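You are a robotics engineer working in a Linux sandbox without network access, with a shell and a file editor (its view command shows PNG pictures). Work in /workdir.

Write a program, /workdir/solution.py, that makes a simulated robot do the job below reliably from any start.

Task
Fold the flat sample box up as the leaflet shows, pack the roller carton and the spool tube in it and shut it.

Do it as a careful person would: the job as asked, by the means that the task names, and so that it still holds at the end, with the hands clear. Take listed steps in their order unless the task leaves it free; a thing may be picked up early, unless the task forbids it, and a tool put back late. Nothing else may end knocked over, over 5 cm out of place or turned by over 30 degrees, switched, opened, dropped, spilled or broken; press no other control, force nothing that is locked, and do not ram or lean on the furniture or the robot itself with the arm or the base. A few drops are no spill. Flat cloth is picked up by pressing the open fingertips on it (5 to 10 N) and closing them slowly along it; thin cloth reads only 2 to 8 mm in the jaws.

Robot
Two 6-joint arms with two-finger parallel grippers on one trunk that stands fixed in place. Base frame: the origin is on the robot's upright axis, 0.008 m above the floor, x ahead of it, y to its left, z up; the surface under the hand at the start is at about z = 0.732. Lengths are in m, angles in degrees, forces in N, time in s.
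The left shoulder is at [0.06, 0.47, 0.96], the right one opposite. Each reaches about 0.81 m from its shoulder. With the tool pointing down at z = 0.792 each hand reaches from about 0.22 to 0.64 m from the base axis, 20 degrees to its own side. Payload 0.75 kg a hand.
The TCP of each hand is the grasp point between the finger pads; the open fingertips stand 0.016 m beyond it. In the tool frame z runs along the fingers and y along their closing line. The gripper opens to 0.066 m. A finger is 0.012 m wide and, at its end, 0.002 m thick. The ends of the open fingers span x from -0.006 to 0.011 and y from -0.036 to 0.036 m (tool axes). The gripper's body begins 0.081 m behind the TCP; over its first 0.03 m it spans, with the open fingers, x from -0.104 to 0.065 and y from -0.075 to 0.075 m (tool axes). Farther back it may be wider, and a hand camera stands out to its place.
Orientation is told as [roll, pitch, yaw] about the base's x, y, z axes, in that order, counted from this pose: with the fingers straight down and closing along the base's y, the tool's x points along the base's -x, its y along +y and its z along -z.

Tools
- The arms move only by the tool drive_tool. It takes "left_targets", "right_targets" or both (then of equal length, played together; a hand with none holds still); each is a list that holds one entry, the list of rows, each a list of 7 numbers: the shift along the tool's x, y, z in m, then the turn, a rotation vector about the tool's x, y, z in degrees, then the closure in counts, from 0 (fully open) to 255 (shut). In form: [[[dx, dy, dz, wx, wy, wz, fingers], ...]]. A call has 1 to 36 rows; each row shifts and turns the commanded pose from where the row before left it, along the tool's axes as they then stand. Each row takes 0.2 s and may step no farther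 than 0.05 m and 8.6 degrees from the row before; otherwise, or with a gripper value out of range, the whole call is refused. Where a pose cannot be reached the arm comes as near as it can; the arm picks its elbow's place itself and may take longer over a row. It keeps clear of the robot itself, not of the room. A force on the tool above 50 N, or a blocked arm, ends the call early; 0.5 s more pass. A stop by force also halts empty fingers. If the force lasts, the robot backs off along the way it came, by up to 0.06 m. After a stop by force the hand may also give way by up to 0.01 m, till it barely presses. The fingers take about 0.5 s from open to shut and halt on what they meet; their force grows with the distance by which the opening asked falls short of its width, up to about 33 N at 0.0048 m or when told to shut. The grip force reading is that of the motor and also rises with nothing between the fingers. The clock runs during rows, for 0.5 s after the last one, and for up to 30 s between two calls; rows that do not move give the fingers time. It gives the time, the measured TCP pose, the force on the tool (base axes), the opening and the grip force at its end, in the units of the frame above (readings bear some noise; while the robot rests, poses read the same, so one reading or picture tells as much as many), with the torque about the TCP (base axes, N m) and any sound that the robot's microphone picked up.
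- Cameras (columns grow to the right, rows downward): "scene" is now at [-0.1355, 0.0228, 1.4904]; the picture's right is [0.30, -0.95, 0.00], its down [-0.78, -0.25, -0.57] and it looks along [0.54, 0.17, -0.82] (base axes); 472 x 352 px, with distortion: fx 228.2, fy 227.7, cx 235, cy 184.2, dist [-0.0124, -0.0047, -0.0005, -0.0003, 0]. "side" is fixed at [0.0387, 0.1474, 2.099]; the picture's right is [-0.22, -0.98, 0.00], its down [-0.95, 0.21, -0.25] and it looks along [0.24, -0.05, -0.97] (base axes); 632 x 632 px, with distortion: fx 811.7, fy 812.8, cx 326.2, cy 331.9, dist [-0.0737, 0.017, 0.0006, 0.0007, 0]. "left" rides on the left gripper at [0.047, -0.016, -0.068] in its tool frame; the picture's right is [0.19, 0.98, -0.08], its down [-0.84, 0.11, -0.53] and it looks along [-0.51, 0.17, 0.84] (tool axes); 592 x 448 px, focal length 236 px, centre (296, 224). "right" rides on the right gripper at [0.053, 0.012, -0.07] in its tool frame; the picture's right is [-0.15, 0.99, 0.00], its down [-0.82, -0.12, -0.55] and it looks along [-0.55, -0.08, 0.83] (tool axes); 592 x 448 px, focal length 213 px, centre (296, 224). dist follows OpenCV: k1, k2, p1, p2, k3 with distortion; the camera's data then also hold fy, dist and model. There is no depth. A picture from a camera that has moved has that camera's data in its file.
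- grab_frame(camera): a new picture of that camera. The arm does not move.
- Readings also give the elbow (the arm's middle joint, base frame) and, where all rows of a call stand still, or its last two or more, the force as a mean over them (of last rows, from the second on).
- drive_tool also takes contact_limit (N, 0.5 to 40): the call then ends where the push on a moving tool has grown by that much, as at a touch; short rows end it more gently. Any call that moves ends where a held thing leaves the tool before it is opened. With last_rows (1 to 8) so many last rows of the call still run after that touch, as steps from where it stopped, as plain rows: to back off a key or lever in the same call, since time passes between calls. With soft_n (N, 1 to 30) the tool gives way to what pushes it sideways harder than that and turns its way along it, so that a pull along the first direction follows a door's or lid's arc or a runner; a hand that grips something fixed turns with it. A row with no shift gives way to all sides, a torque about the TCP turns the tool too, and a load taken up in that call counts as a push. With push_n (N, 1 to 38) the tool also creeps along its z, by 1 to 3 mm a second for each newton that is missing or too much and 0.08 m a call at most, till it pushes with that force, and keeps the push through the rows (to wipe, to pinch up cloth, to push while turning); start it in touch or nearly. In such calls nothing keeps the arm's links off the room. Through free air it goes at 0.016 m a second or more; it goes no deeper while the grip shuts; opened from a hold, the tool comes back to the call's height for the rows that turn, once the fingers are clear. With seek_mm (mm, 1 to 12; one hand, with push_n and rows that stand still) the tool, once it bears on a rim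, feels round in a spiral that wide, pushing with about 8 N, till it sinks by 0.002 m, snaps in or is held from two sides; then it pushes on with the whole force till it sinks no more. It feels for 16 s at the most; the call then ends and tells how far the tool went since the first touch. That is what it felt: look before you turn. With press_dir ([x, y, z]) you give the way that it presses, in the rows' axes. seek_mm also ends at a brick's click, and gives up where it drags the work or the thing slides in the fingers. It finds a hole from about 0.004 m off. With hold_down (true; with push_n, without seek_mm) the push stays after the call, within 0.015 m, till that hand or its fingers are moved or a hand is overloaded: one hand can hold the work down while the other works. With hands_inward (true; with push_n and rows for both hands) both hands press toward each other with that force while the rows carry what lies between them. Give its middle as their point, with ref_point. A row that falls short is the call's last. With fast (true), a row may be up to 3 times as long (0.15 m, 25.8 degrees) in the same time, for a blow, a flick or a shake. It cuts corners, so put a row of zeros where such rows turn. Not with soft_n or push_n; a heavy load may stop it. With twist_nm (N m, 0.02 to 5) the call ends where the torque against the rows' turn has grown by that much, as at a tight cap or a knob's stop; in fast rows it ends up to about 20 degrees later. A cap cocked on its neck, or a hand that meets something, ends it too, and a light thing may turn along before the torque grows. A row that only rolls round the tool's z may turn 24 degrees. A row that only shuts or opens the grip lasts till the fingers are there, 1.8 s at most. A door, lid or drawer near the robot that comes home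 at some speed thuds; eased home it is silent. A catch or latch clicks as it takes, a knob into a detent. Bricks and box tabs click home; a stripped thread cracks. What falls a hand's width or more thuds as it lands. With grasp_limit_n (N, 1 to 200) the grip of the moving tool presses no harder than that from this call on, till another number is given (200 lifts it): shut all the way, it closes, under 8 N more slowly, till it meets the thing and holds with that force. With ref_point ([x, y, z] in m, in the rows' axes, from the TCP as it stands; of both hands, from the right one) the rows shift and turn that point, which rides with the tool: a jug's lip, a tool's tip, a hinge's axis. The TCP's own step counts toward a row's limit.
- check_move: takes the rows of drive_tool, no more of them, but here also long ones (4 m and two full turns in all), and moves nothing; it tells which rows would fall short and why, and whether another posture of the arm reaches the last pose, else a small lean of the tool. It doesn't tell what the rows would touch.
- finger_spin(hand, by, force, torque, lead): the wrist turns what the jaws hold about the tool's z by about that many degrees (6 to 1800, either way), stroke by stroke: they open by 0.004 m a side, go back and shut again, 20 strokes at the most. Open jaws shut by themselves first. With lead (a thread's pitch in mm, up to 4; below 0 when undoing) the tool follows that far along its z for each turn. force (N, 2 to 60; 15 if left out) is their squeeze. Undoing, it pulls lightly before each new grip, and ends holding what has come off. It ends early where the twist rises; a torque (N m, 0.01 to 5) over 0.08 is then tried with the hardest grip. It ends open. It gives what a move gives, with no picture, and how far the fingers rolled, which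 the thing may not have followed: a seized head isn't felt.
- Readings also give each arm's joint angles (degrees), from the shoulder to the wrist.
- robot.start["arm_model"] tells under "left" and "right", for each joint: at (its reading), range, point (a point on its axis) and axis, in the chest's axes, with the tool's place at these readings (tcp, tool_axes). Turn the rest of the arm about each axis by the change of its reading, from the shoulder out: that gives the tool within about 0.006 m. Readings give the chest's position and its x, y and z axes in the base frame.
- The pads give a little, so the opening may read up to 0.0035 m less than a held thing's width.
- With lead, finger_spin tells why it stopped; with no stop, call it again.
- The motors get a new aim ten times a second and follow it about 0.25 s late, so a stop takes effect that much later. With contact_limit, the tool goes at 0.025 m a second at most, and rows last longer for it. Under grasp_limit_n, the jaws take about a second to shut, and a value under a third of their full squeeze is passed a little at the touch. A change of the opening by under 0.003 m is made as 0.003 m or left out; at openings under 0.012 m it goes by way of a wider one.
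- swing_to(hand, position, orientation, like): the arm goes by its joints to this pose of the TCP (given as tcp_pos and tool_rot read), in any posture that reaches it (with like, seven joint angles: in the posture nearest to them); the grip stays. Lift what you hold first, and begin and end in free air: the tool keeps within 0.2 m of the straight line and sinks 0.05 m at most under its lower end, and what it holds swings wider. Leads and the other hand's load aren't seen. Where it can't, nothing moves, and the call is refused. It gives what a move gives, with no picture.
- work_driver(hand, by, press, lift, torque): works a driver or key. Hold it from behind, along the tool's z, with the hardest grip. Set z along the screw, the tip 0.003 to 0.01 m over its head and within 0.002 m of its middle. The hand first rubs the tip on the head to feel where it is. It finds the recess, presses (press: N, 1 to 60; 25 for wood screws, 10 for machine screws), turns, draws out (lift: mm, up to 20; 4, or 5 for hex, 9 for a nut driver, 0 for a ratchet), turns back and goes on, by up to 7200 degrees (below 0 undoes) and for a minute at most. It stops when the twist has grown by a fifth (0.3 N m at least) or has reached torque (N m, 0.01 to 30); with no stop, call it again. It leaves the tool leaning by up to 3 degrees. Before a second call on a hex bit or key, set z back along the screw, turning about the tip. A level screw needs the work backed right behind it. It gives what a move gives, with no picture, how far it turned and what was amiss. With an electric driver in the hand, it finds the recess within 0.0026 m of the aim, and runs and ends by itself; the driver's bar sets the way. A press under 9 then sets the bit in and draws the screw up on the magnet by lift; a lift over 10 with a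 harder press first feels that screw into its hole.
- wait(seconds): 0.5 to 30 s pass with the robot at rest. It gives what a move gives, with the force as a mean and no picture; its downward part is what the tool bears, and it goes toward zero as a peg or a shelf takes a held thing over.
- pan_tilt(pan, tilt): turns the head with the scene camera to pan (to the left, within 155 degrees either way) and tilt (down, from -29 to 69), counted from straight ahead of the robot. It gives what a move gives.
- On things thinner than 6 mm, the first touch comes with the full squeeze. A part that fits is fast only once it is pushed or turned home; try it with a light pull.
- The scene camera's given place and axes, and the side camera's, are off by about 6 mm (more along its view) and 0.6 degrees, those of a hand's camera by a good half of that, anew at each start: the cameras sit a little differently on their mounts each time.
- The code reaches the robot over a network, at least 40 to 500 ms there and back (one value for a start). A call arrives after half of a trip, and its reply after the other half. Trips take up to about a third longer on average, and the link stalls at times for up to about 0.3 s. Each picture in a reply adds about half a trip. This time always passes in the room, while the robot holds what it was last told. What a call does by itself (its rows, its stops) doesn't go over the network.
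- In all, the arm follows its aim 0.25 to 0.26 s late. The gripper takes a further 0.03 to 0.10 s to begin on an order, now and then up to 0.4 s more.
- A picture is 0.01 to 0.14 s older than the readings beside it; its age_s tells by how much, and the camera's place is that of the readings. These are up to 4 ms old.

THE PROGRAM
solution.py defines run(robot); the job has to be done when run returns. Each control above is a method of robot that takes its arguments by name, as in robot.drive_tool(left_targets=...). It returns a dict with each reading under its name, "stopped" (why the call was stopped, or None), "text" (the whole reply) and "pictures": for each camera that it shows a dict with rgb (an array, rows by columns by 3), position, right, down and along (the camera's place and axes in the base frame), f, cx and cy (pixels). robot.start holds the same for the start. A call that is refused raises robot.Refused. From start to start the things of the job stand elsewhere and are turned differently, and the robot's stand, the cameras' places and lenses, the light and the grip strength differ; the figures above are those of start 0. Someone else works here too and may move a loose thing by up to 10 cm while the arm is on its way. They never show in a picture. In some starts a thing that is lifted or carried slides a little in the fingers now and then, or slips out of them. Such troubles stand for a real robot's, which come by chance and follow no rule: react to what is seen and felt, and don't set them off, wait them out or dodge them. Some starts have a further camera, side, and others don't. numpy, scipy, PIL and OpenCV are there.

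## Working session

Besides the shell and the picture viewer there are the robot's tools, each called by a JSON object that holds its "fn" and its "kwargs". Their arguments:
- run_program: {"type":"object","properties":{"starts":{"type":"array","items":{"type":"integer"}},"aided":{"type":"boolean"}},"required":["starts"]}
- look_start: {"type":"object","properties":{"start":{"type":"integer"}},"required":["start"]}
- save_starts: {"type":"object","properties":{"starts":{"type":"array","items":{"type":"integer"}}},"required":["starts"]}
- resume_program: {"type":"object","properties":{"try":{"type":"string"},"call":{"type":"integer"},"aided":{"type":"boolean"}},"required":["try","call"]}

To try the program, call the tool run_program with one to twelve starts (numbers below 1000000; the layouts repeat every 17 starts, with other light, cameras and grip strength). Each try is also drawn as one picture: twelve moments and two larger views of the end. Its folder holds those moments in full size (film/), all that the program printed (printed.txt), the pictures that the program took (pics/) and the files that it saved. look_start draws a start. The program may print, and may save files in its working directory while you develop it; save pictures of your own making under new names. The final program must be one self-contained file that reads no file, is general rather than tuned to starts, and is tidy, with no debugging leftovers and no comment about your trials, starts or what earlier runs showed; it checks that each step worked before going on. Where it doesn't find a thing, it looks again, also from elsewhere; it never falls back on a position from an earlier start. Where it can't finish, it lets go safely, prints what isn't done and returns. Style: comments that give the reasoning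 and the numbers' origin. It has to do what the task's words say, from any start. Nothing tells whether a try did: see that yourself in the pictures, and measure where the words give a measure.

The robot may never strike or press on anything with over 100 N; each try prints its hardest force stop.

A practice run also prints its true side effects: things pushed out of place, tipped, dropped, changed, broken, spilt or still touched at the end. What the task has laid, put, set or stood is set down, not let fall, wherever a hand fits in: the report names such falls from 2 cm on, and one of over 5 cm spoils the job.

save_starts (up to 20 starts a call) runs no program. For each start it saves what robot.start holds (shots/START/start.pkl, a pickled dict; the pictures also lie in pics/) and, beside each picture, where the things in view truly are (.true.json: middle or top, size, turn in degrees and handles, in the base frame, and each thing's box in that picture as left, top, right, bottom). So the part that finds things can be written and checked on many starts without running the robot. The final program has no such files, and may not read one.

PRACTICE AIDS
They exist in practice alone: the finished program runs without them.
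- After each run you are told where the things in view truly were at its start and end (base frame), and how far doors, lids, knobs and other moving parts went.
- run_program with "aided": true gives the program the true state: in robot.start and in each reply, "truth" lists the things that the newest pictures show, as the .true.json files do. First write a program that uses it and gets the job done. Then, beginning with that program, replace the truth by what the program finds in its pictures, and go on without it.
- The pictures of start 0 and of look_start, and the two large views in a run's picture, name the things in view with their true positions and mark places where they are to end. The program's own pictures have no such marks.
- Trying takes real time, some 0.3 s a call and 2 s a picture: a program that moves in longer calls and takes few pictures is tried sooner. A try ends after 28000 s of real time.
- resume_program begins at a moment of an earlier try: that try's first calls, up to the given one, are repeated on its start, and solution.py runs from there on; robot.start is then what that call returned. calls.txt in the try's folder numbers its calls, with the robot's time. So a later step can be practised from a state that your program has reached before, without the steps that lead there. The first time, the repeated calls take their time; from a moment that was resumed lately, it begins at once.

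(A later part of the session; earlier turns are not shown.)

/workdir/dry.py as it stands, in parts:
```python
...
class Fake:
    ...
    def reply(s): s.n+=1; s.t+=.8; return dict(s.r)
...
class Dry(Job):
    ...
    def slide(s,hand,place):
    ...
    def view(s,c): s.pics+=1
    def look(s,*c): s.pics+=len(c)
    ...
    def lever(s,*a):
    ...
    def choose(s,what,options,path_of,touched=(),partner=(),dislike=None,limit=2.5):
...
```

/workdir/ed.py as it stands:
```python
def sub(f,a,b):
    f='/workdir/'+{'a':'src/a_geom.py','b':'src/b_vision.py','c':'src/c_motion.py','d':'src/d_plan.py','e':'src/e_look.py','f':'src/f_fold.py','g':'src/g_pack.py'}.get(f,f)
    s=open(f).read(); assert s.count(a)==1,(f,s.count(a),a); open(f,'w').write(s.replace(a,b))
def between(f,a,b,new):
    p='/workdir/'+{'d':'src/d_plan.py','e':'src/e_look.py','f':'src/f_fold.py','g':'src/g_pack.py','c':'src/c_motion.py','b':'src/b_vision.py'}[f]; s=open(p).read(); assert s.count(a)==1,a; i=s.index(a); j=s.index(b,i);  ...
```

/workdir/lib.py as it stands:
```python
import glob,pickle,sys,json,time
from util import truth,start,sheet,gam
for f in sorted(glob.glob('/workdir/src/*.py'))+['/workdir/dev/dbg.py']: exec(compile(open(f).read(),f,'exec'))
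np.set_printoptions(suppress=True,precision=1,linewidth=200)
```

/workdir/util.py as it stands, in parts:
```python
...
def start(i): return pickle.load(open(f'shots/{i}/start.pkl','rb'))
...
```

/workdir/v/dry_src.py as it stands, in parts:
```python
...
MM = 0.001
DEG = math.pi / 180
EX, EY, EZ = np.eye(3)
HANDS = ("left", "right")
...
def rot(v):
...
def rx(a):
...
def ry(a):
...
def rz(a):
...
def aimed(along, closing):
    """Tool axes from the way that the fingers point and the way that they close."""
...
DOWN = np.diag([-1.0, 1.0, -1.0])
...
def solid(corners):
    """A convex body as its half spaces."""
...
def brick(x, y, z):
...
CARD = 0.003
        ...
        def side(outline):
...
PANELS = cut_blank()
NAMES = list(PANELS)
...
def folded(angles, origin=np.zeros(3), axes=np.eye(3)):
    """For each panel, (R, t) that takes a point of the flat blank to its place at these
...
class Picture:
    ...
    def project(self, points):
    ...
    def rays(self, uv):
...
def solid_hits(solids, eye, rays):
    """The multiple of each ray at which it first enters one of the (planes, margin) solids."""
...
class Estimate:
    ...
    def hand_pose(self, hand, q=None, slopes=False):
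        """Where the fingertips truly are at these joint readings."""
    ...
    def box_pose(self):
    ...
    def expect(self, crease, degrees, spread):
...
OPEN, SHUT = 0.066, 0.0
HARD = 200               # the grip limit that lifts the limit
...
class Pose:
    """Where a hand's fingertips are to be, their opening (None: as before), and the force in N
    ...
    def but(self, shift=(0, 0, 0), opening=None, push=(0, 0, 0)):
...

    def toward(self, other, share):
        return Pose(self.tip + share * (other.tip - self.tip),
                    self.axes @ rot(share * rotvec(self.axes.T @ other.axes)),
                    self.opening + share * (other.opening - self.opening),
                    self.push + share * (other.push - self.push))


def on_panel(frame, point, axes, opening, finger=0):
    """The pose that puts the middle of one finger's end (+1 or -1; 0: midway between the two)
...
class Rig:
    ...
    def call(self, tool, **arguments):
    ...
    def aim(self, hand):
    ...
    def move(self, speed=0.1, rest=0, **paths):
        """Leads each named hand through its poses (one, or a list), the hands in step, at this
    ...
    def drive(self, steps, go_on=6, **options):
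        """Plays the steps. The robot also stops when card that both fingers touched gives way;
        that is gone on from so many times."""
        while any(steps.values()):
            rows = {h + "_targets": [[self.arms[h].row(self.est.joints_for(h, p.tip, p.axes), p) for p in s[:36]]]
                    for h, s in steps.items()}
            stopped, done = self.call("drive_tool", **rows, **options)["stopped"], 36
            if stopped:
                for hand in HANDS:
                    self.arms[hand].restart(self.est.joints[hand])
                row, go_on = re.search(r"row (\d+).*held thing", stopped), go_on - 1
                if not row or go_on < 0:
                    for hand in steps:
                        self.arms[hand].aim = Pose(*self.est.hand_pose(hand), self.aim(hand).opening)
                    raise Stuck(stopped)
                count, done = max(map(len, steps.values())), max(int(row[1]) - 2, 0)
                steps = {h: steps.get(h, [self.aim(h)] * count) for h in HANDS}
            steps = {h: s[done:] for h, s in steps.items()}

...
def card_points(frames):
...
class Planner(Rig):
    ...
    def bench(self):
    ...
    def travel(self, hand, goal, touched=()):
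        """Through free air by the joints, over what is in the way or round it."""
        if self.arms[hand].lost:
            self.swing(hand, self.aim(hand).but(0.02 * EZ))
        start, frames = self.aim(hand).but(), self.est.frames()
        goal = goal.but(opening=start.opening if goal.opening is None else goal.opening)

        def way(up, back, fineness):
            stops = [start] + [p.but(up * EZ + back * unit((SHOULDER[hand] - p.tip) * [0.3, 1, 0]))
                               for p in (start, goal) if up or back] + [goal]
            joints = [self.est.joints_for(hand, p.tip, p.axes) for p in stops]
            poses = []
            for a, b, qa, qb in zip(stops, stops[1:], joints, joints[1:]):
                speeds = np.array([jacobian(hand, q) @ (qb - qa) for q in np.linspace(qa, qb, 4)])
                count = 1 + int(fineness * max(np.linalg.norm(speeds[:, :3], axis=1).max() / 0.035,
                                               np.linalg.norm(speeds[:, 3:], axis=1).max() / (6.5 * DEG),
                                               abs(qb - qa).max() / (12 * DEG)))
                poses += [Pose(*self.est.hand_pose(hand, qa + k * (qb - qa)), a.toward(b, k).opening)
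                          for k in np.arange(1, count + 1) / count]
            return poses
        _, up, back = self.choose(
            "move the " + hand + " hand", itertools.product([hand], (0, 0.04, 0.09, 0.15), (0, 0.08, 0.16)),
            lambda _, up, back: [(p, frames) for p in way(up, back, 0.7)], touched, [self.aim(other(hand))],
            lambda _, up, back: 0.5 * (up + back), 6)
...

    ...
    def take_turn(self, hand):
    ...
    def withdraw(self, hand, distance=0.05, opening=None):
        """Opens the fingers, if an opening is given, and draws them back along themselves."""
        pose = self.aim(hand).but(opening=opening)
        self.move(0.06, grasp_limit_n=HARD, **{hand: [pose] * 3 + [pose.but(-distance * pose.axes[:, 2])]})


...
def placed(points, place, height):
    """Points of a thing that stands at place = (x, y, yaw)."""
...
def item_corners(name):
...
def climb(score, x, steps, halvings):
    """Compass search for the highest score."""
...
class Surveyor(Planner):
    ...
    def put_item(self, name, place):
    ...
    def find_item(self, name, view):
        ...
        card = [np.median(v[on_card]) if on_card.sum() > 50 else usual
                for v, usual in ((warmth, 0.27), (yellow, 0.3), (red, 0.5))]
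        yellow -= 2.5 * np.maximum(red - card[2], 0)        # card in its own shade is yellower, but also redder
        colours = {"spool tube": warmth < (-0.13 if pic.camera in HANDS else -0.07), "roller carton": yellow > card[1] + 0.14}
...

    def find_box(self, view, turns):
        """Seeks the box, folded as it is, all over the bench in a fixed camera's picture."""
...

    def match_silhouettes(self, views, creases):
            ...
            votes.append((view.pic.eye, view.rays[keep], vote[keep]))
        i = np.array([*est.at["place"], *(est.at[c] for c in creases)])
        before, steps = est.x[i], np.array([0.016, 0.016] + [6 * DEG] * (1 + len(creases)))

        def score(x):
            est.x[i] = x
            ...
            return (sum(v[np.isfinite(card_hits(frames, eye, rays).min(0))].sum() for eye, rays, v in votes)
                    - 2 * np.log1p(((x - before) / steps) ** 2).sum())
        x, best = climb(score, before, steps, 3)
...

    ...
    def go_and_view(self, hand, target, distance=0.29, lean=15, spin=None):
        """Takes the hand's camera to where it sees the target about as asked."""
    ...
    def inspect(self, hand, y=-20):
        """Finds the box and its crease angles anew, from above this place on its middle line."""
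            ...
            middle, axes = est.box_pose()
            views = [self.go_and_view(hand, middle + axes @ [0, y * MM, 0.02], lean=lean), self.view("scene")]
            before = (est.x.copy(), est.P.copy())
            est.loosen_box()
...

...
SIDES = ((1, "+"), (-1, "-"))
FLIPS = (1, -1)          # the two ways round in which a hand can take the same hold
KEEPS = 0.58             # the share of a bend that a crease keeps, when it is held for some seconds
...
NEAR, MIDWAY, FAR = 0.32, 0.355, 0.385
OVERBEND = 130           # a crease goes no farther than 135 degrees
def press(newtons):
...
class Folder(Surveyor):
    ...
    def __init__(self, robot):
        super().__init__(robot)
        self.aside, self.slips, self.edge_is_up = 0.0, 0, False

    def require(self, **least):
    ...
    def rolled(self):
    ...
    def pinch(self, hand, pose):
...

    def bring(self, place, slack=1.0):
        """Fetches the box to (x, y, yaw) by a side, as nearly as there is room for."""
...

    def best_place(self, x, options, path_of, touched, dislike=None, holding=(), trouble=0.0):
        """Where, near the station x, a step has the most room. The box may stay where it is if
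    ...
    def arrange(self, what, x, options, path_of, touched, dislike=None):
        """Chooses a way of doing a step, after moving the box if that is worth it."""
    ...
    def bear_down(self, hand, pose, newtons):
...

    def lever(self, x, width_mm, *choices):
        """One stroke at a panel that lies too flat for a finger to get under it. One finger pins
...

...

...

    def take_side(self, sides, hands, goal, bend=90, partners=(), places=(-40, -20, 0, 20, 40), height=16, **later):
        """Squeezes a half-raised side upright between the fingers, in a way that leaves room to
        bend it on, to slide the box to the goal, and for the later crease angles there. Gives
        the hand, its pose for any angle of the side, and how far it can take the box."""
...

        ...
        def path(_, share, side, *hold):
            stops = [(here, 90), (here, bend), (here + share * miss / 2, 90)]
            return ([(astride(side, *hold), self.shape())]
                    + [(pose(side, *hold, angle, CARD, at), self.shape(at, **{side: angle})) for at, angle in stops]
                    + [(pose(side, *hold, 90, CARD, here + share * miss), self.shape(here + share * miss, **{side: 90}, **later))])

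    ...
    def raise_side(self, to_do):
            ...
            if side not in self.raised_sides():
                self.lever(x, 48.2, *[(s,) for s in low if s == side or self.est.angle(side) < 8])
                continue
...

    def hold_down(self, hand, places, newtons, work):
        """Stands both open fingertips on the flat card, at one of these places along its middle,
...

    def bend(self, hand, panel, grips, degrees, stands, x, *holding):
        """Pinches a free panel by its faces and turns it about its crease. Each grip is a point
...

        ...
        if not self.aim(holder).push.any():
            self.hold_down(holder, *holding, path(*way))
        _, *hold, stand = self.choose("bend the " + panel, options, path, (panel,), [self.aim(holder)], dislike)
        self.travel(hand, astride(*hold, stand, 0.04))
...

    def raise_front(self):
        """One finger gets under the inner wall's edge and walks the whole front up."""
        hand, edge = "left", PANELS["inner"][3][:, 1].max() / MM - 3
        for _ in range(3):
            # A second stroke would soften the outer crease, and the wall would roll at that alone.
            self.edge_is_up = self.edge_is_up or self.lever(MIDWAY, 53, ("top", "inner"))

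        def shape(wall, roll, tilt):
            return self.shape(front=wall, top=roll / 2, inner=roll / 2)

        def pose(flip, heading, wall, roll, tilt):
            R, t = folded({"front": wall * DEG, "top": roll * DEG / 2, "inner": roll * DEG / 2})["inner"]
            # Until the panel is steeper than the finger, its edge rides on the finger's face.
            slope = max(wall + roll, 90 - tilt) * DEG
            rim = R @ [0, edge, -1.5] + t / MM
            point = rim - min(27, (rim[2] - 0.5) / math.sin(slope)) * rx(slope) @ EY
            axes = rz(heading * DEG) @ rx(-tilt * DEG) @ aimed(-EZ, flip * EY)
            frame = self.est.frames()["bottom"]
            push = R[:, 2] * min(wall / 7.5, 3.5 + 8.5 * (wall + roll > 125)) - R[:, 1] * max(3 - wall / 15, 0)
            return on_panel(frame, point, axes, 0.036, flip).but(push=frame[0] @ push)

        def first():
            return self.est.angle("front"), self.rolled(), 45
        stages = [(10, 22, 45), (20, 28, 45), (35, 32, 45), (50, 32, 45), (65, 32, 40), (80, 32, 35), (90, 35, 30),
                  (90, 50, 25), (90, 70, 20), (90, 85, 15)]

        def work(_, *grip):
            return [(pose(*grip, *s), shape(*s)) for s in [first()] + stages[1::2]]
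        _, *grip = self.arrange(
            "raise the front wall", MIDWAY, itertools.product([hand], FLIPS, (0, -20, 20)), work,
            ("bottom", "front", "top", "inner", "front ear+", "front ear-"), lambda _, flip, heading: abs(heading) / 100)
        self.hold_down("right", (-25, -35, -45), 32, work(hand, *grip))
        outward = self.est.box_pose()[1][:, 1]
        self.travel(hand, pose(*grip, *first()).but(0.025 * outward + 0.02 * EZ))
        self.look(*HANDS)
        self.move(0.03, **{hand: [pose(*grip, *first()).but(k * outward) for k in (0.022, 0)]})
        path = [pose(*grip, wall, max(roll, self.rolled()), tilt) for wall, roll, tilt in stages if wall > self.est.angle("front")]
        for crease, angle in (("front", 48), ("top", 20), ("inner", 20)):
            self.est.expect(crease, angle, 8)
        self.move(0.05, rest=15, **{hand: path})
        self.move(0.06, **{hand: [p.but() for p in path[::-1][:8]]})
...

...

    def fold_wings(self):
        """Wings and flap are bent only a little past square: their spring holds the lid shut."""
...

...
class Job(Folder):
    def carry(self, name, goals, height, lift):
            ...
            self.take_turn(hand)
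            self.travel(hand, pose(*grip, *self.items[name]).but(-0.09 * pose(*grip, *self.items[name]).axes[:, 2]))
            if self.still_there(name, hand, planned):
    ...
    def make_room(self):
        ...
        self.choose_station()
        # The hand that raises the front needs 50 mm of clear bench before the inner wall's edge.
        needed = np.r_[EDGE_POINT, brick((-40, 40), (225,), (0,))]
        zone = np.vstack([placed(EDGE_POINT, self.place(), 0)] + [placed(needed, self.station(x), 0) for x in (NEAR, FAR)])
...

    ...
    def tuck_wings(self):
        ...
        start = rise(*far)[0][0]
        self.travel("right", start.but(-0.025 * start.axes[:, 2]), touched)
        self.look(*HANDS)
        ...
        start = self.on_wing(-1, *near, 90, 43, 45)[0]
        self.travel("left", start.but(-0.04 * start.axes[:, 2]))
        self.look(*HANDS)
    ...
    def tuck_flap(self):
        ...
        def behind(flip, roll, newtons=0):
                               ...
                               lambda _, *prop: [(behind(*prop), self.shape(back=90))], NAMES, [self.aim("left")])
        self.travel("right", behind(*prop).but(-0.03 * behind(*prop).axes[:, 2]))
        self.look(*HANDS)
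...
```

```bash
cd /workdir && cp -r src src_042 && cat > /tmp/p2.py <<'E'
from ed import *
# --- a row that falls short
sub('c', '''        """Plays the steps. The robot also stops when card that both fingers touched gives way;
        that is gone on from so many times."""''', '''        """Plays the steps. The robot also stops when card that both fingers touched gives way,
        or when a load keeps the hand 3 degrees off its row; that is gone on from so many times."""''')
sub('c', '''            stopped, done = self.call("drive_tool", **rows, **options)["stopped"], 36
''', '''            reply, done = self.call("drive_tool", **rows, **options), 36
            stopped = reply["stopped"] or next((text for key, text in reply.items() if "out of reach" in key), None)
''')
sub('c', 'r"row (\\d+).*held thing"', 'r"row (\\d+).*(held thing|short by 0.0 m)"')
sub('d', '''        if self.arms[hand].lost:
''', '''        if np.linalg.norm(self.tip(hand) - self.aim(hand).tip) > 0.015:
            self.arms[hand].aim, self.arms[hand].lost = Pose(*self.est.hand_pose(hand), self.aim(hand).opening), True
        if self.arms[hand].lost:
''')
# --- lever, for the sides alone
between('f', '    def lever(self, x, width_mm, *choices):', '    def take_side(', '''    def lever(self, x, sides):
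        """One stroke at a side that lies too flat for a finger to get under it. One finger pins
        the bottom 12 mm from the crease, the other squeezes the side's cut edge, and the hand
        tilts inward, so no net force shoves the light blank."""
        def span(side):
            return (12 + 48 * math.cos(self.est.angle(side) * DEG)) * MM

        def pose(side, flip, along, lean, tilt, width, height=0, inset=12):
            _, at, out, _ = PANELS[side]
            hinge = np.cross(out, EZ)
            axes = rot(tilt * DEG * hinge) @ rot(lean * DEG * out) @ aimed(-EZ, flip * out)
            height += 1.5 + 5 * abs(math.sin(lean * DEG))
            return on_panel(self.est.frames()["bottom"], at / MM - inset * out + along * hinge + height * EZ, axes, width, -flip)

        def path(_, top, side, *hold):
            return [(pose(side, *hold, tilt, OPEN if tilt < 0 else span(side) - 2 * MM),
                     self.shape(**{side: self.est.angle(side) + max(tilt, 0)})) for tilt in (-3, top / 2, top)]

        def dislike(hand, top, side, flip, along, lean):
            return ((40 - top) / 20 + abs(along) / 500 + abs(lean) / (40 if self.est.angle(side) < 8 else 200)
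                    + 0.2 * (hand != self.busy))
        # Tilted by over 40 degrees, the sharp fingertip would dig into the card.
        hand, top, *hold = self.arrange(
            "lever up a side", x, itertools.product(HANDS, (40, 32), sides, FLIPS, (-50, -25, 0, 25, 50), (0, -10, 10, -20, 20)),
            path, ("bottom", *sides), dislike)
        angle, width = self.est.angle(hold[0]), span(hold[0])
        self.take_turn(hand)
        self.travel(hand, pose(*hold, -3.5, OPEN, 18 + 48 * math.sin(angle * DEG), 14))
        self.look(hand)
        # The pinning finger slides while the jaws close, so it presses hard only after that.
        self.bear_down(hand, pose(*hold, -3.5, OPEN, 0, 14), 10)
        self.move(0.05, rest=2, **{hand: pose(*hold, -3.5, width + MM, 0, 13).but(push=press(10))})
        self.move(0.05, rest=3, **{hand: [pose(*hold, -2, width + MM, 0, 13).but(push=press(n)) for n in (25, 40)]})
        # The arm gives more in some postures than in others; the pin needs a true 30 N.
        pin = np.clip(40 + (30 - self.force[hand][2]) / 0.7, 35, 65)

        def stroke(tilt, share=1):
            return pose(*hold, tilt, width - (1.5 + 0.1 * tilt) * MM).but(opening=width - 16 * MM, push=press(share * pin))
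        grip = 9 + 3 * min(self.slips, 3)
        self.move(0.05, grasp_limit_n=grip, **{hand: [stroke(tilt) for tilt in [-2] * 7 + list(range(0, 21, 4))]})
        # From here on the press adds to the squeeze, and would pull the pin along.
        self.move(0.05, rest=12, grasp_limit_n=grip - 4,
                  **{hand: [stroke(tilt, 1.3 - tilt / 60) for tilt in range(24, top + 1, 4)]})
        self.move(0.05, **{hand: stroke(20, 0.25)})
        self.move(0.05, grasp_limit_n=HARD,
                  **{hand: [pose(*hold, 15, opening, height) for opening, height in ((width - 4 * MM, 3), (OPEN, 6))]})
        self.withdraw(hand)
        self.est.expect(hold[0], 0.6 * (angle + top - 5), 8)
        self.inspect(hand, 0)
        self.slips += self.est.angle(hold[0]) < angle + 5

''')
sub('f', "        self.aside, self.slips, self.edge_is_up = 0.0, 0, False\n", "        self.aside, self.slips = 0.0, 0\n")
sub('f', "self.lever(x, 48.2, *[(s,) for s in low if s == side or self.est.angle(side) < 8])", "self.lever(x, [s for s in low if s == side or self.est.angle(side) < 8])")
# --- tipping
sub('f', '''    def bring(self, place, slack=1.0):''', '''    def tipped(self, pose, y, degrees, place=None):
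        """The pose of a hand that goes with the box as that tips about a line across it at y (mm)."""
        R, t = self.shape(place)["bottom"]
        turn, pivot = rot(degrees * DEG * R[:, 0]), t + y * MM * R[:, 1]
        return Pose(pivot + turn @ (pose.tip - pivot), turn @ pose.axes, pose.opening)

    def bring(self, place, slack=1.0):''')
sub('f', "height=16, **later):", "height=16, tip=(0, 0), **later):")
sub('f', "to slide the box to the goal, and for the later crease angles there. Gives", "to slide the box to the goal, and to tip it or to set later crease angles there. Gives")
sub('f', '''            stops = [(here, 90), (here, bend), (here + share * miss / 2, 90)]
''', '''            there = here + share * miss
            stops = [(here, 90), (here, bend), ((here + there) / 2, 90), (there, 90)]
''')
sub('f', "+ [(pose(side, *hold, 90, CARD, here + share * miss), self.shape(here + share * miss, **{side: 90}, **later))])",
    "+ [(self.tipped(pose(side, *hold, 90, CARD, there), *tip, there), self.shape(there, **{side: 90}, **later))])")
between('f', '    def hold_down(self, hand, places, newtons, work):', '    def bend(', '''    def holding_down(self, hand, places, work):
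        """How to stand both open fingertips on the flat card, at one of these places along its
        middle, clear of the other hand's work. Gives a function for that pose."""
        def pose(y, yaw, lean):
            return on_panel(self.est.frames()["bottom"], (0, y, 1.5 + 5 * abs(math.sin(lean * DEG))),
                            rz(yaw * DEG) @ ry(lean * DEG) @ DOWN, 0.04)
        flat = [n for n in NAMES if all(frames[n][0][2, 2] > 0.98 for _, frames in work)]
        work = [work[0], work[len(work) // 2], work[-1]]
        _, *hold = self.choose(
            "hold the box down", itertools.product([hand], places, range(0, 360, 15), (0, -15, 15, -25, 25, -35, 35)),
            lambda _, *hold: [(pose(*hold), frames) for _, frames in work], flat, [p for p, _ in work],
            lambda _, y, yaw, lean: abs(lean) / 300 + places.index(y) / 10)
        return functools.partial(pose, *hold)

''')
sub('f', "def bend(self, hand, panel, grips, degrees, stands, x, *holding):", "def bend(self, hand, panel, grips, degrees, stands, x, places, newtons):")
sub('f', '''            self.hold_down(holder, *holding, path(*way))
''', '''            down = self.holding_down(holder, places, path(*way))
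            self.take_turn(holder)
            self.travel(holder, down().back(0.06))
            self.look(holder)
            self.bear_down(holder, down(), newtons)
''')
sub('c', '''    def toward(self, other, share):''', '''    def back(self, distance):
        return self.but(-distance * self.axes[:, 2])

    def toward(self, other, share):''')
sub('d', "[pose.but(-distance * pose.axes[:, 2])]", "[pose.back(distance)]")
sub('g', "pose(*grip, *self.items[name]).but(-0.09 * pose(*grip, *self.items[name]).axes[:, 2])", "pose(*grip, *self.items[name]).back(0.09)")
sub('g', "start.but(-0.025 * start.axes[:, 2])", "start.back(0.025)")
sub('g', "start.but(-0.04 * start.axes[:, 2])", "start.back(0.04)")
sub('g', "behind(*prop).but(-0.03 * behind(*prop).axes[:, 2])", "behind(*prop).back(0.03)")
between('f', '    def raise_front(self):', '    def fold_wings(', '''    def raise_front(self):
        """The right hand tips the blank by its far side, so that one finger of the left hand gets
        under the inner wall's edge. That finger walks the whole front up, close to the held side."""
        edge, tip = PANELS["inner"][3][:, 1].max() / MM - 2, (-160, 6)

        def shape(wall, roll, tilt):
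            return self.shape(front=wall, top=0.6 * roll, inner=0.4 * roll)

        def pose(flip, x, heading, wall, roll, tilt):
            R, t = folded({"front": wall * DEG, "top": 0.6 * roll * DEG, "inner": 0.4 * roll * DEG})["inner"]
            # Until the panel is steeper than the finger, its edge rides on the finger's face.
            # The tip stays 6 mm over the bench, on which it would jam.
            slope = max(wall + roll, 90 - tilt) * DEG
            rim = R @ [x, edge, -1.5] + t / MM
            point = rim - min(27, (rim[2] - 4.5) / math.sin(slope)) * rx(slope) @ EY
            axes = rz(heading * DEG) @ rx(-tilt * DEG) @ aimed(-EZ, flip * EY)
            # Of the roll's two creases, the one that gives first stays the softer one. That must be
            # the lower one, so the finger pushes near it and drags the wall straight.
            push = R @ ([0, np.interp(roll, (25, 50), (0, 7)), 11] if wall > 90 else [0, min(wall / 15 - 3, 0), min(wall / 8, 3)])
            frame = self.est.frames()["bottom"]
            return on_panel(frame, point, axes, 0.056 if wall < 15 else 0.036, flip).but(push=frame[0] @ push)

        def stages():
            wall, roll = max(self.est.angle("front"), 9), max(self.rolled(), 8)
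            later = [(20, 12, 45), (35, 15, 45), (50, 15, 45), (65, 15, 40), (80, 15, 35), (90, 20, 30),
                     (92, 35, 30), (92, 50, 28), (92, 70, 25)]
            return [(wall, roll, 45)] + [(w, max(r, roll), tilt) for w, r, tilt in later if w > wall]

        def work(_, *grip):
            return [(pose(*grip, *s), shape(*s)) for s in stages()[:1] + stages()[::-3][::-1]]

        def dislike(_, flip, x, heading):
            return (60 - x) / 50 + abs(heading) / 100
        options = list(itertools.product(["left"], FLIPS, (60, 45, 30), (0, -20, 20)))
        touched = ("bottom", "front", "top", "inner", "front ear+", "front ear-")
        _, hold, _ = self.take_side(["side+"], ["right"], self.best_place(FAR, options, work, touched, dislike), 90,
                                    [pose(1, 60, 0, *stages()[-1])], (-40, -20), tip=tip)
        self.slide("right", self.best_place(FAR, options, work, touched, dislike, [self.aim("right")], 0.4))
        _, *grip = self.choose("raise the front wall", options, work, touched, [self.aim("right")], dislike)
        outward = self.est.box_pose()[1][:, 1]
        self.travel("left", pose(*grip, *stages()[0]).but(0.035 * outward + 0.02 * EZ))
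        self.look(*HANDS)
        first, *path = [pose(*grip, *s) for s in stages()]
        self.move(0.04, left=first.but(0.035 * outward), right=self.tipped(hold(90), tip[0], tip[1] * (self.est.angle("front") < 9)))
        self.move(0.03, left=first.but())
        self.move(0.03, left=first, right=[hold(92), hold(92).but(push=press(25))])
        for crease, angle in (("front", 50), ("top", 20), ("inner", 6)):
            self.est.expect(crease, angle, 8)
        self.move(0.05, rest=10, left=path, right=[hold(92).but(push=press(25) - [0.5, 0.5, 0] * p.push) for p in path])
        self.move(0.06, left=[p.but() for p in path[::-1][:7]], right=hold(90).but(push=press(10)))
        self.withdraw("left")
        self.withdraw("right", 0.06, 0.04)
        self.est.expect("side+", KEEPS * OVERBEND, 3)
        self.take_turn("left")
        self.inspect("left", 40)
        self.require(front=30)

    def raise_back(self):
        """The left hand tips the box forward, so that the right one can take the flap by its
        faces. A push would fold the lid's crease, the weaker one. So the flap is pulled up and
        over, and bent back a little: both keep the lid straight."""
        def shape(back, lid, flap):
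            return self.shape(back=back, lid=lid, flap=flap)

        def pose(flip, slant, y, back, lid, flap, pull=0):
            frames = shape(back, lid, flap)
            return on_panel(frames["flap"], (1.2 * slant, y, 0), aimed(rz(slant * DEG) @ EY, flip * EZ),
                            SHUT).but(push=-pull * frames["lid"][0][:, 1])

        def astride(*grip):
            """Where the flap is once the box is tipped. The lid then sags by 3 degrees."""
            back, lid, flap = map(self.est.angle, ("back", "lid", "flap"))
            return self.tipped(pose(*grip, -280, back + tip[1] / 6, lid, flap), *tip).but(opening=0.06)
        # The flap has to be 0.1 m high for the hand's rail to clear the bench.
        tip = (74, min(self.est.angle("back") * 0.6 + self.est.angle("lid") * 0.45 - 18, 0))
        rise = [(21, 8, -10, 3), (30, 12, -10, 7), (45, 12, -8, 8), (60, 12, -5, 8), (75, 12, 0, 7), (93, 12, 0, 7)]
        fall = [(80, 8, 0, 2), (68, 5, 0, 0), (56, 3, 0, 0)]

        def work(_, *grip):
            return [(p, shape(*rise[0][:3])) for p in (astride(*grip).back(0.045), astride(*grip))] + [
                (pose(*grip, -280, *s), shape(*s[:3])) for s in rise]

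        def dislike(_, flip, slant):
            return abs(slant) / 200
        options, touched = list(itertools.product(["right"], FLIPS, (0, -10, -20, -30, -40))), ("lid", "flap")
        _, hold, goal = self.take_side(["side-"], ["left"], self.best_place(FAR, options, work, touched, dislike, trouble=0.4),
                                       places=(0, 20), tip=tip)
        self.slide("left", goal)
        _, *grip = self.choose("raise the back", options, work, touched, (), dislike)
        down = self.holding_down("left", (-10, 10), work("right", *grip))
        self.travel("right", astride(*grip).back(0.045))
        self.look(*HANDS)
        self.move(0.04, rest=2, left=[self.tipped(hold(90), tip[0], k * tip[1]) for k in (0.5, 1)])
        self.move(0.04, right=astride(*grip))
        self.pinch("right", astride(*grip).but(opening=0.02))
        self.withdraw("left", 0.07, 0.03)
        self.travel("left", down().back(0.1))
        rise = [s for s in rise if s[0] > self.est.angle("back")] or rise[-1:]
        self.move(0.06, left=down().back(0.035))
        self.move(0.04, left=down().but(5 * MM * EZ), right=pose(*grip, -280, *rise[0][:3]))
        self.bear_down("left", down(), 36)
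        for crease, angle in (("back", 46), ("lid", 6), ("flap", 0)):
            self.est.expect(crease, angle, 8)
        path = [pose(*grip, -280, *s) for s in rise]
        self.move(0.05, right=path, left=[down().but(push=press(36) - [0.5, 0.5, 0] * p.push) for p in path])
        for _, tag in SIDES:
            self.est.expect("back ear" + tag, 85, 4)
        self.call("wait", seconds=20)
        self.move(0.06, right=[pose(*grip, -280, *s) for s in fall], left=down().but(push=press(30)))
        self.withdraw("right", opening=0.03)
        self.take_turn("right")
        self.inspect("right", -100)
        self.require(back=25)

''')
# --- looking
sub('e', '''        i = np.array([*est.at["place"], *(est.at[c] for c in creases)])
        before, steps = est.x[i], np.array([0.016, 0.016] + [6 * DEG] * (1 + len(creases)))
''', '''        i = np.array([*est.at["place"], *(est.at[c] for c in creases)])
        before, steps = est.x[i], np.array([0.016, 0.016] + [6 * DEG] * (1 + len(creases)))
        pinned = any(self.aim(hand).push.any() for hand in HANDS)
''')
sub('e', '''                    - 2 * np.log1p(((x - before) / steps) ** 2).sum())''', '''                    - 2 * np.log1p(((x - before) / steps) ** 2).sum() - 200 * pinned * (((x - before) / steps)[:3] ** 2).sum())''')
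sub('e', '''            views = [self.go_and_view(hand, middle + axes @ [0, y * MM, 0.02], lean=lean), self.view("scene")]
''', '''            height = max(0.02, (card_points(est.frames())[:, 2].max() - middle[2]) / 3)
            views = [self.go_and_view(hand, middle + axes @ [0, y * MM, height], lean=lean), self.view("scene")]
''')
between('e', '''        yellow -= 2.5 * np.maximum(red - card[2], 0)''', '''    def find_box(''', '''        # The head camera's few pixels on an item are blurred with their surroundings.
        blue_by, yellow_by, white_by = (0.13, 0.25, 0.3) if pic.camera in HANDS else (0.07, 0.11, 0.15)
        yellow -= 2.5 * np.maximum(red - card[2] - 0.06, 0)        # card in its own shade is yellower, but also redder
        colours = {"spool tube": warmth < -blue_by, "roller carton": yellow > card[1] + yellow_by}
        label = (light > white_by) & (warmth < card[0] - 0.08)
        votes = np.select([colours[name], sum(colours.values()) > 0, label | (warmth > 0.15) & ~on_card], [1, -0.7, 0.6], -0.7)
        votes[~on_bench & (warmth > 0.1)] = 0                  # there is a yellow stripe on the floor
        seeds = ground[colours[name] & on_bench, :2]
        for _ in range(3):
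            if len(seeds) < 4:
                break
            seed = max(seeds[::1 + len(seeds) // 100], key=lambda s: (np.linalg.norm(seeds - s, axis=1) < 0.04).sum())
            near = np.linalg.norm(ground[:, :2] - seed, axis=1) < 0.15
            if self.fit_item(name, view, view.rays[near], votes[near], seed):
                return True
            seeds = seeds[np.linalg.norm(seeds - seed, axis=1) > 0.06]
        return False

    def fit_item(self, name, view, rays, votes, seed):
        pic, height, planes = view.pic, self.bench(), solid(item_corners(name))

        def covered(place):
            R = rz(place[2])
            return np.isfinite(solid_hits([(planes, 0)], (pic.eye - [*place[:2], height]) @ R, rays @ R))
        starts = [[*placed(np.array([along, 0, 0]), (*seed, turn), 0)[:2], turn]
                  for turn in np.arange(0, 180, 15) * DEG for along in (-0.04, 0, 0.04)]
        starts.sort(key=lambda place: -votes[covered(place)].sum())
        place, score = max((climb(lambda p: votes[covered(p)].sum(), s, [0.012, 0.012, 12 * DEG], 5) for s in starts[:4]),
                           key=lambda found: found[1])
        whole = cv2.contourArea(cv2.convexHull(np.float32(pic.project(placed(item_corners(name), place, height))))) / view.step ** 2
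        self.last = (score / max(covered(place).sum(), 1), covered(place).sum() / whole)
        fits = covered(place).sum() > 0.5 * whole and score > 0.4 * covered(place).sum()
        if fits:
            self.put_item(name, place)
        return fits

''')
sub('e', "(yellow, 0.3), (red, 0.5))", "(yellow, 0.36), (red, 0.24))")
sub('g', "brick((-40, 40), (225,), (0,))", "brick((20, 90), (235,), (0,))")
sub('g', "needs 50 mm of clear bench", "needs 60 mm of clear bench")
E
python3 /tmp/p2.py; (timeout 400 python3 items_test.py > v/it.txt &  timeout 400 python3 dry.py 0 2 7 15 -v | grep -a "^   [68] \|START\|STUCK\|Error\|calls" | cut -c1-150; wait); cat v/it.txt
```

```text
START 0
   6  take a side right 1 side+ -1 -20 -30 | other hand=7 card=3 0s
   6 slide right [355.  -0.   0.]
   6  raise the front wall left 1 60 0 | other hand=7 0s
   8  take a side left 1 side- 1 0 0 | 0s
   8 slide left [409. -36.   4.]
   8  raise the back right 1 -10 | 0s
   8  hold the box down left -10 90 35 | 0s
   calls 313 pics 117 t 950 cpu 28 station 0.0  2 3 6 7 8 9 9 12
START 2
   6  take a side right 1 side+ -1 -20 -30 | other hand=7 card=3 0s
   6 slide right [355.  -0.   0.]
   6  raise the front wall left 1 60 0 | other hand=7 0s
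   8  take a side left 1 side- 1 0 0 | 0s
   8 slide left [373.   0.  -0.]
   8  raise the back right 1 -10 | 0s
   8  hold the box down left -10 90 35 | 0s
   calls 318 pics 120 t 999 cpu 27 station 0.0  2 3 3 3 6 7 8 12
START 7
   6  take a side right 1 side+ -1 -20 -30 | other hand=7 card=3 0s
   6 slide right [355.   0.   0.]
   6  raise the front wall left 1 60 0 | other hand=7 0s
   8  take a side left 1 side- 1 0 0 | 0s
   8 slide left [421. -24.   8.]
   8  raise the back right 1 -10 | 0s
   8  hold the box down left -10 90 35 | 0s
   calls 309 pics 114 t 984 cpu 22 station 0.0  2 3 6 7 8 9 12
START 15
   6  take a side right 1 side+ -1 -20 -30 | other hand=7 card=3 0s
   6 slide right [355.   0.  -0.]
   6  raise the front wall left 1 60 0 | other hand=7 0s
   8  take a side left 1 side- 1 0 0 | 0s
   8 slide left [433.   0.  16.]
   8  raise the back right 1 -20 | 0s
   8  hold the box down left -10 90 25 | other hand=11 0s
   calls 317 pics 117 t 994 cpu 25 station 0.0  2 3 3 6 7 8 9 12
runs/033_start0 16 scene rolle False 0.79 0.29 
runs/033_start0 18 left rolle False 0.00 0.00 
runs/033_start14 16 scene rolle False 0.88 0.20 
runs/033_start14 18 left rolle False 0.00 0.00 
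runs/033_start2 29 scene spool False 0.00 0.00 
runs/033_start2 31 left spool True 0.68 1.01 13 0
runs/033_start2 37 left spool True 0.64 1.00 9 0
runs/033_start2 44 scene spool False 0.93 0.49 
runs/033_start2 50 left rolle True 0.71 1.00 9 1
runs/033_start5 16 scene rolle False 0.32 0.94 
runs/035_start2 30 scene spool True 0.96 1.13 14 2
runs/035_start7 22 left spool True 0.67 0.73 11 0
runs/042_start2 34 left rolle True 0.73 1.00 9 1
runs/042_start7 20 left spool True 0.64 1.00 17 0
runs/042_start9 451 left rolle False 0.74 0.19 
runs/042_start9 455 left rolle False 0.81 0.15 
runs/042_start9 459 left rolle False 0.78 0.19 
runs/042_start9 463 left rolle False 0.78 0.17 
runs/042_start9 470 left rolle False 0.75 0.45 
runs/042_start9 474 left rolle False 0.75 0.22 
runs/042_start9 478 left rolle False 0.74 0.22 
runs/042_start9 482 left rolle False 0.76 0.22 
runs/042_start9 491 left rolle False 0.78 0.40 
runs/042_start9 495 left rolle False 0.76 0.23 
runs/042_start9 499 left rolle False 0.72 0.27 
runs/042_start9 503 left rolle False 0.74 0.24 
153 [4.7 1. ]
```

```bash
cd /workdir && ls && wc -l src/*.py dev/*.py
```

```text
__pycache__
cal.pkl
cal2.pkl
ck
ck_old
dev
dry.py
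dryall.sh
ed.py
fing.pkl
fit0.py
fit1.py
fit2.py
items.pkl
items_db.py
items_test.py
l.sh
lib.py
mk.sh
o.sh
pics
plan.py
q.py
runs
shots
show.py
solution.py
src
src_032
src_042
src_old
start0
sum.py
t1.py
t10.py
t11.py
t12.py
t13.py
t14.py
t15.py
t16.py
t17.py
t18.py
t19.py
t2.py
t20.py
t21.py
t22.py
t23.py
t24.py
t25.py
t3.py
t4.py
t5.py
t6.py
t7.py
t8.py
t9.py
tools_show.py
util.py
v
   249 src/a_geom.py
   362 src/b_vision.py
   166 src/c_motion.py
   171 src/d_plan.py
   321 src/e_look.py
   516 src/f_fold.py
   299 src/g_pack.py
    52 dev/base.py
   154 dev/dbg.py
   146 dev/dbg_old.py
    19 dev/e1.py
    33 dev/e10.py
    31 dev/e11.py
    12 dev/e12.py
    28 dev/e13.py
    30 dev/e2.py
    33 dev/e3.py
    36 dev/e4.py
    28 dev/e5.py
    16 dev/e6.py
    12 dev/e7.py
     6 dev/e8.py
    13 dev/e9.py
     1 dev/full.py
  2734 total
```

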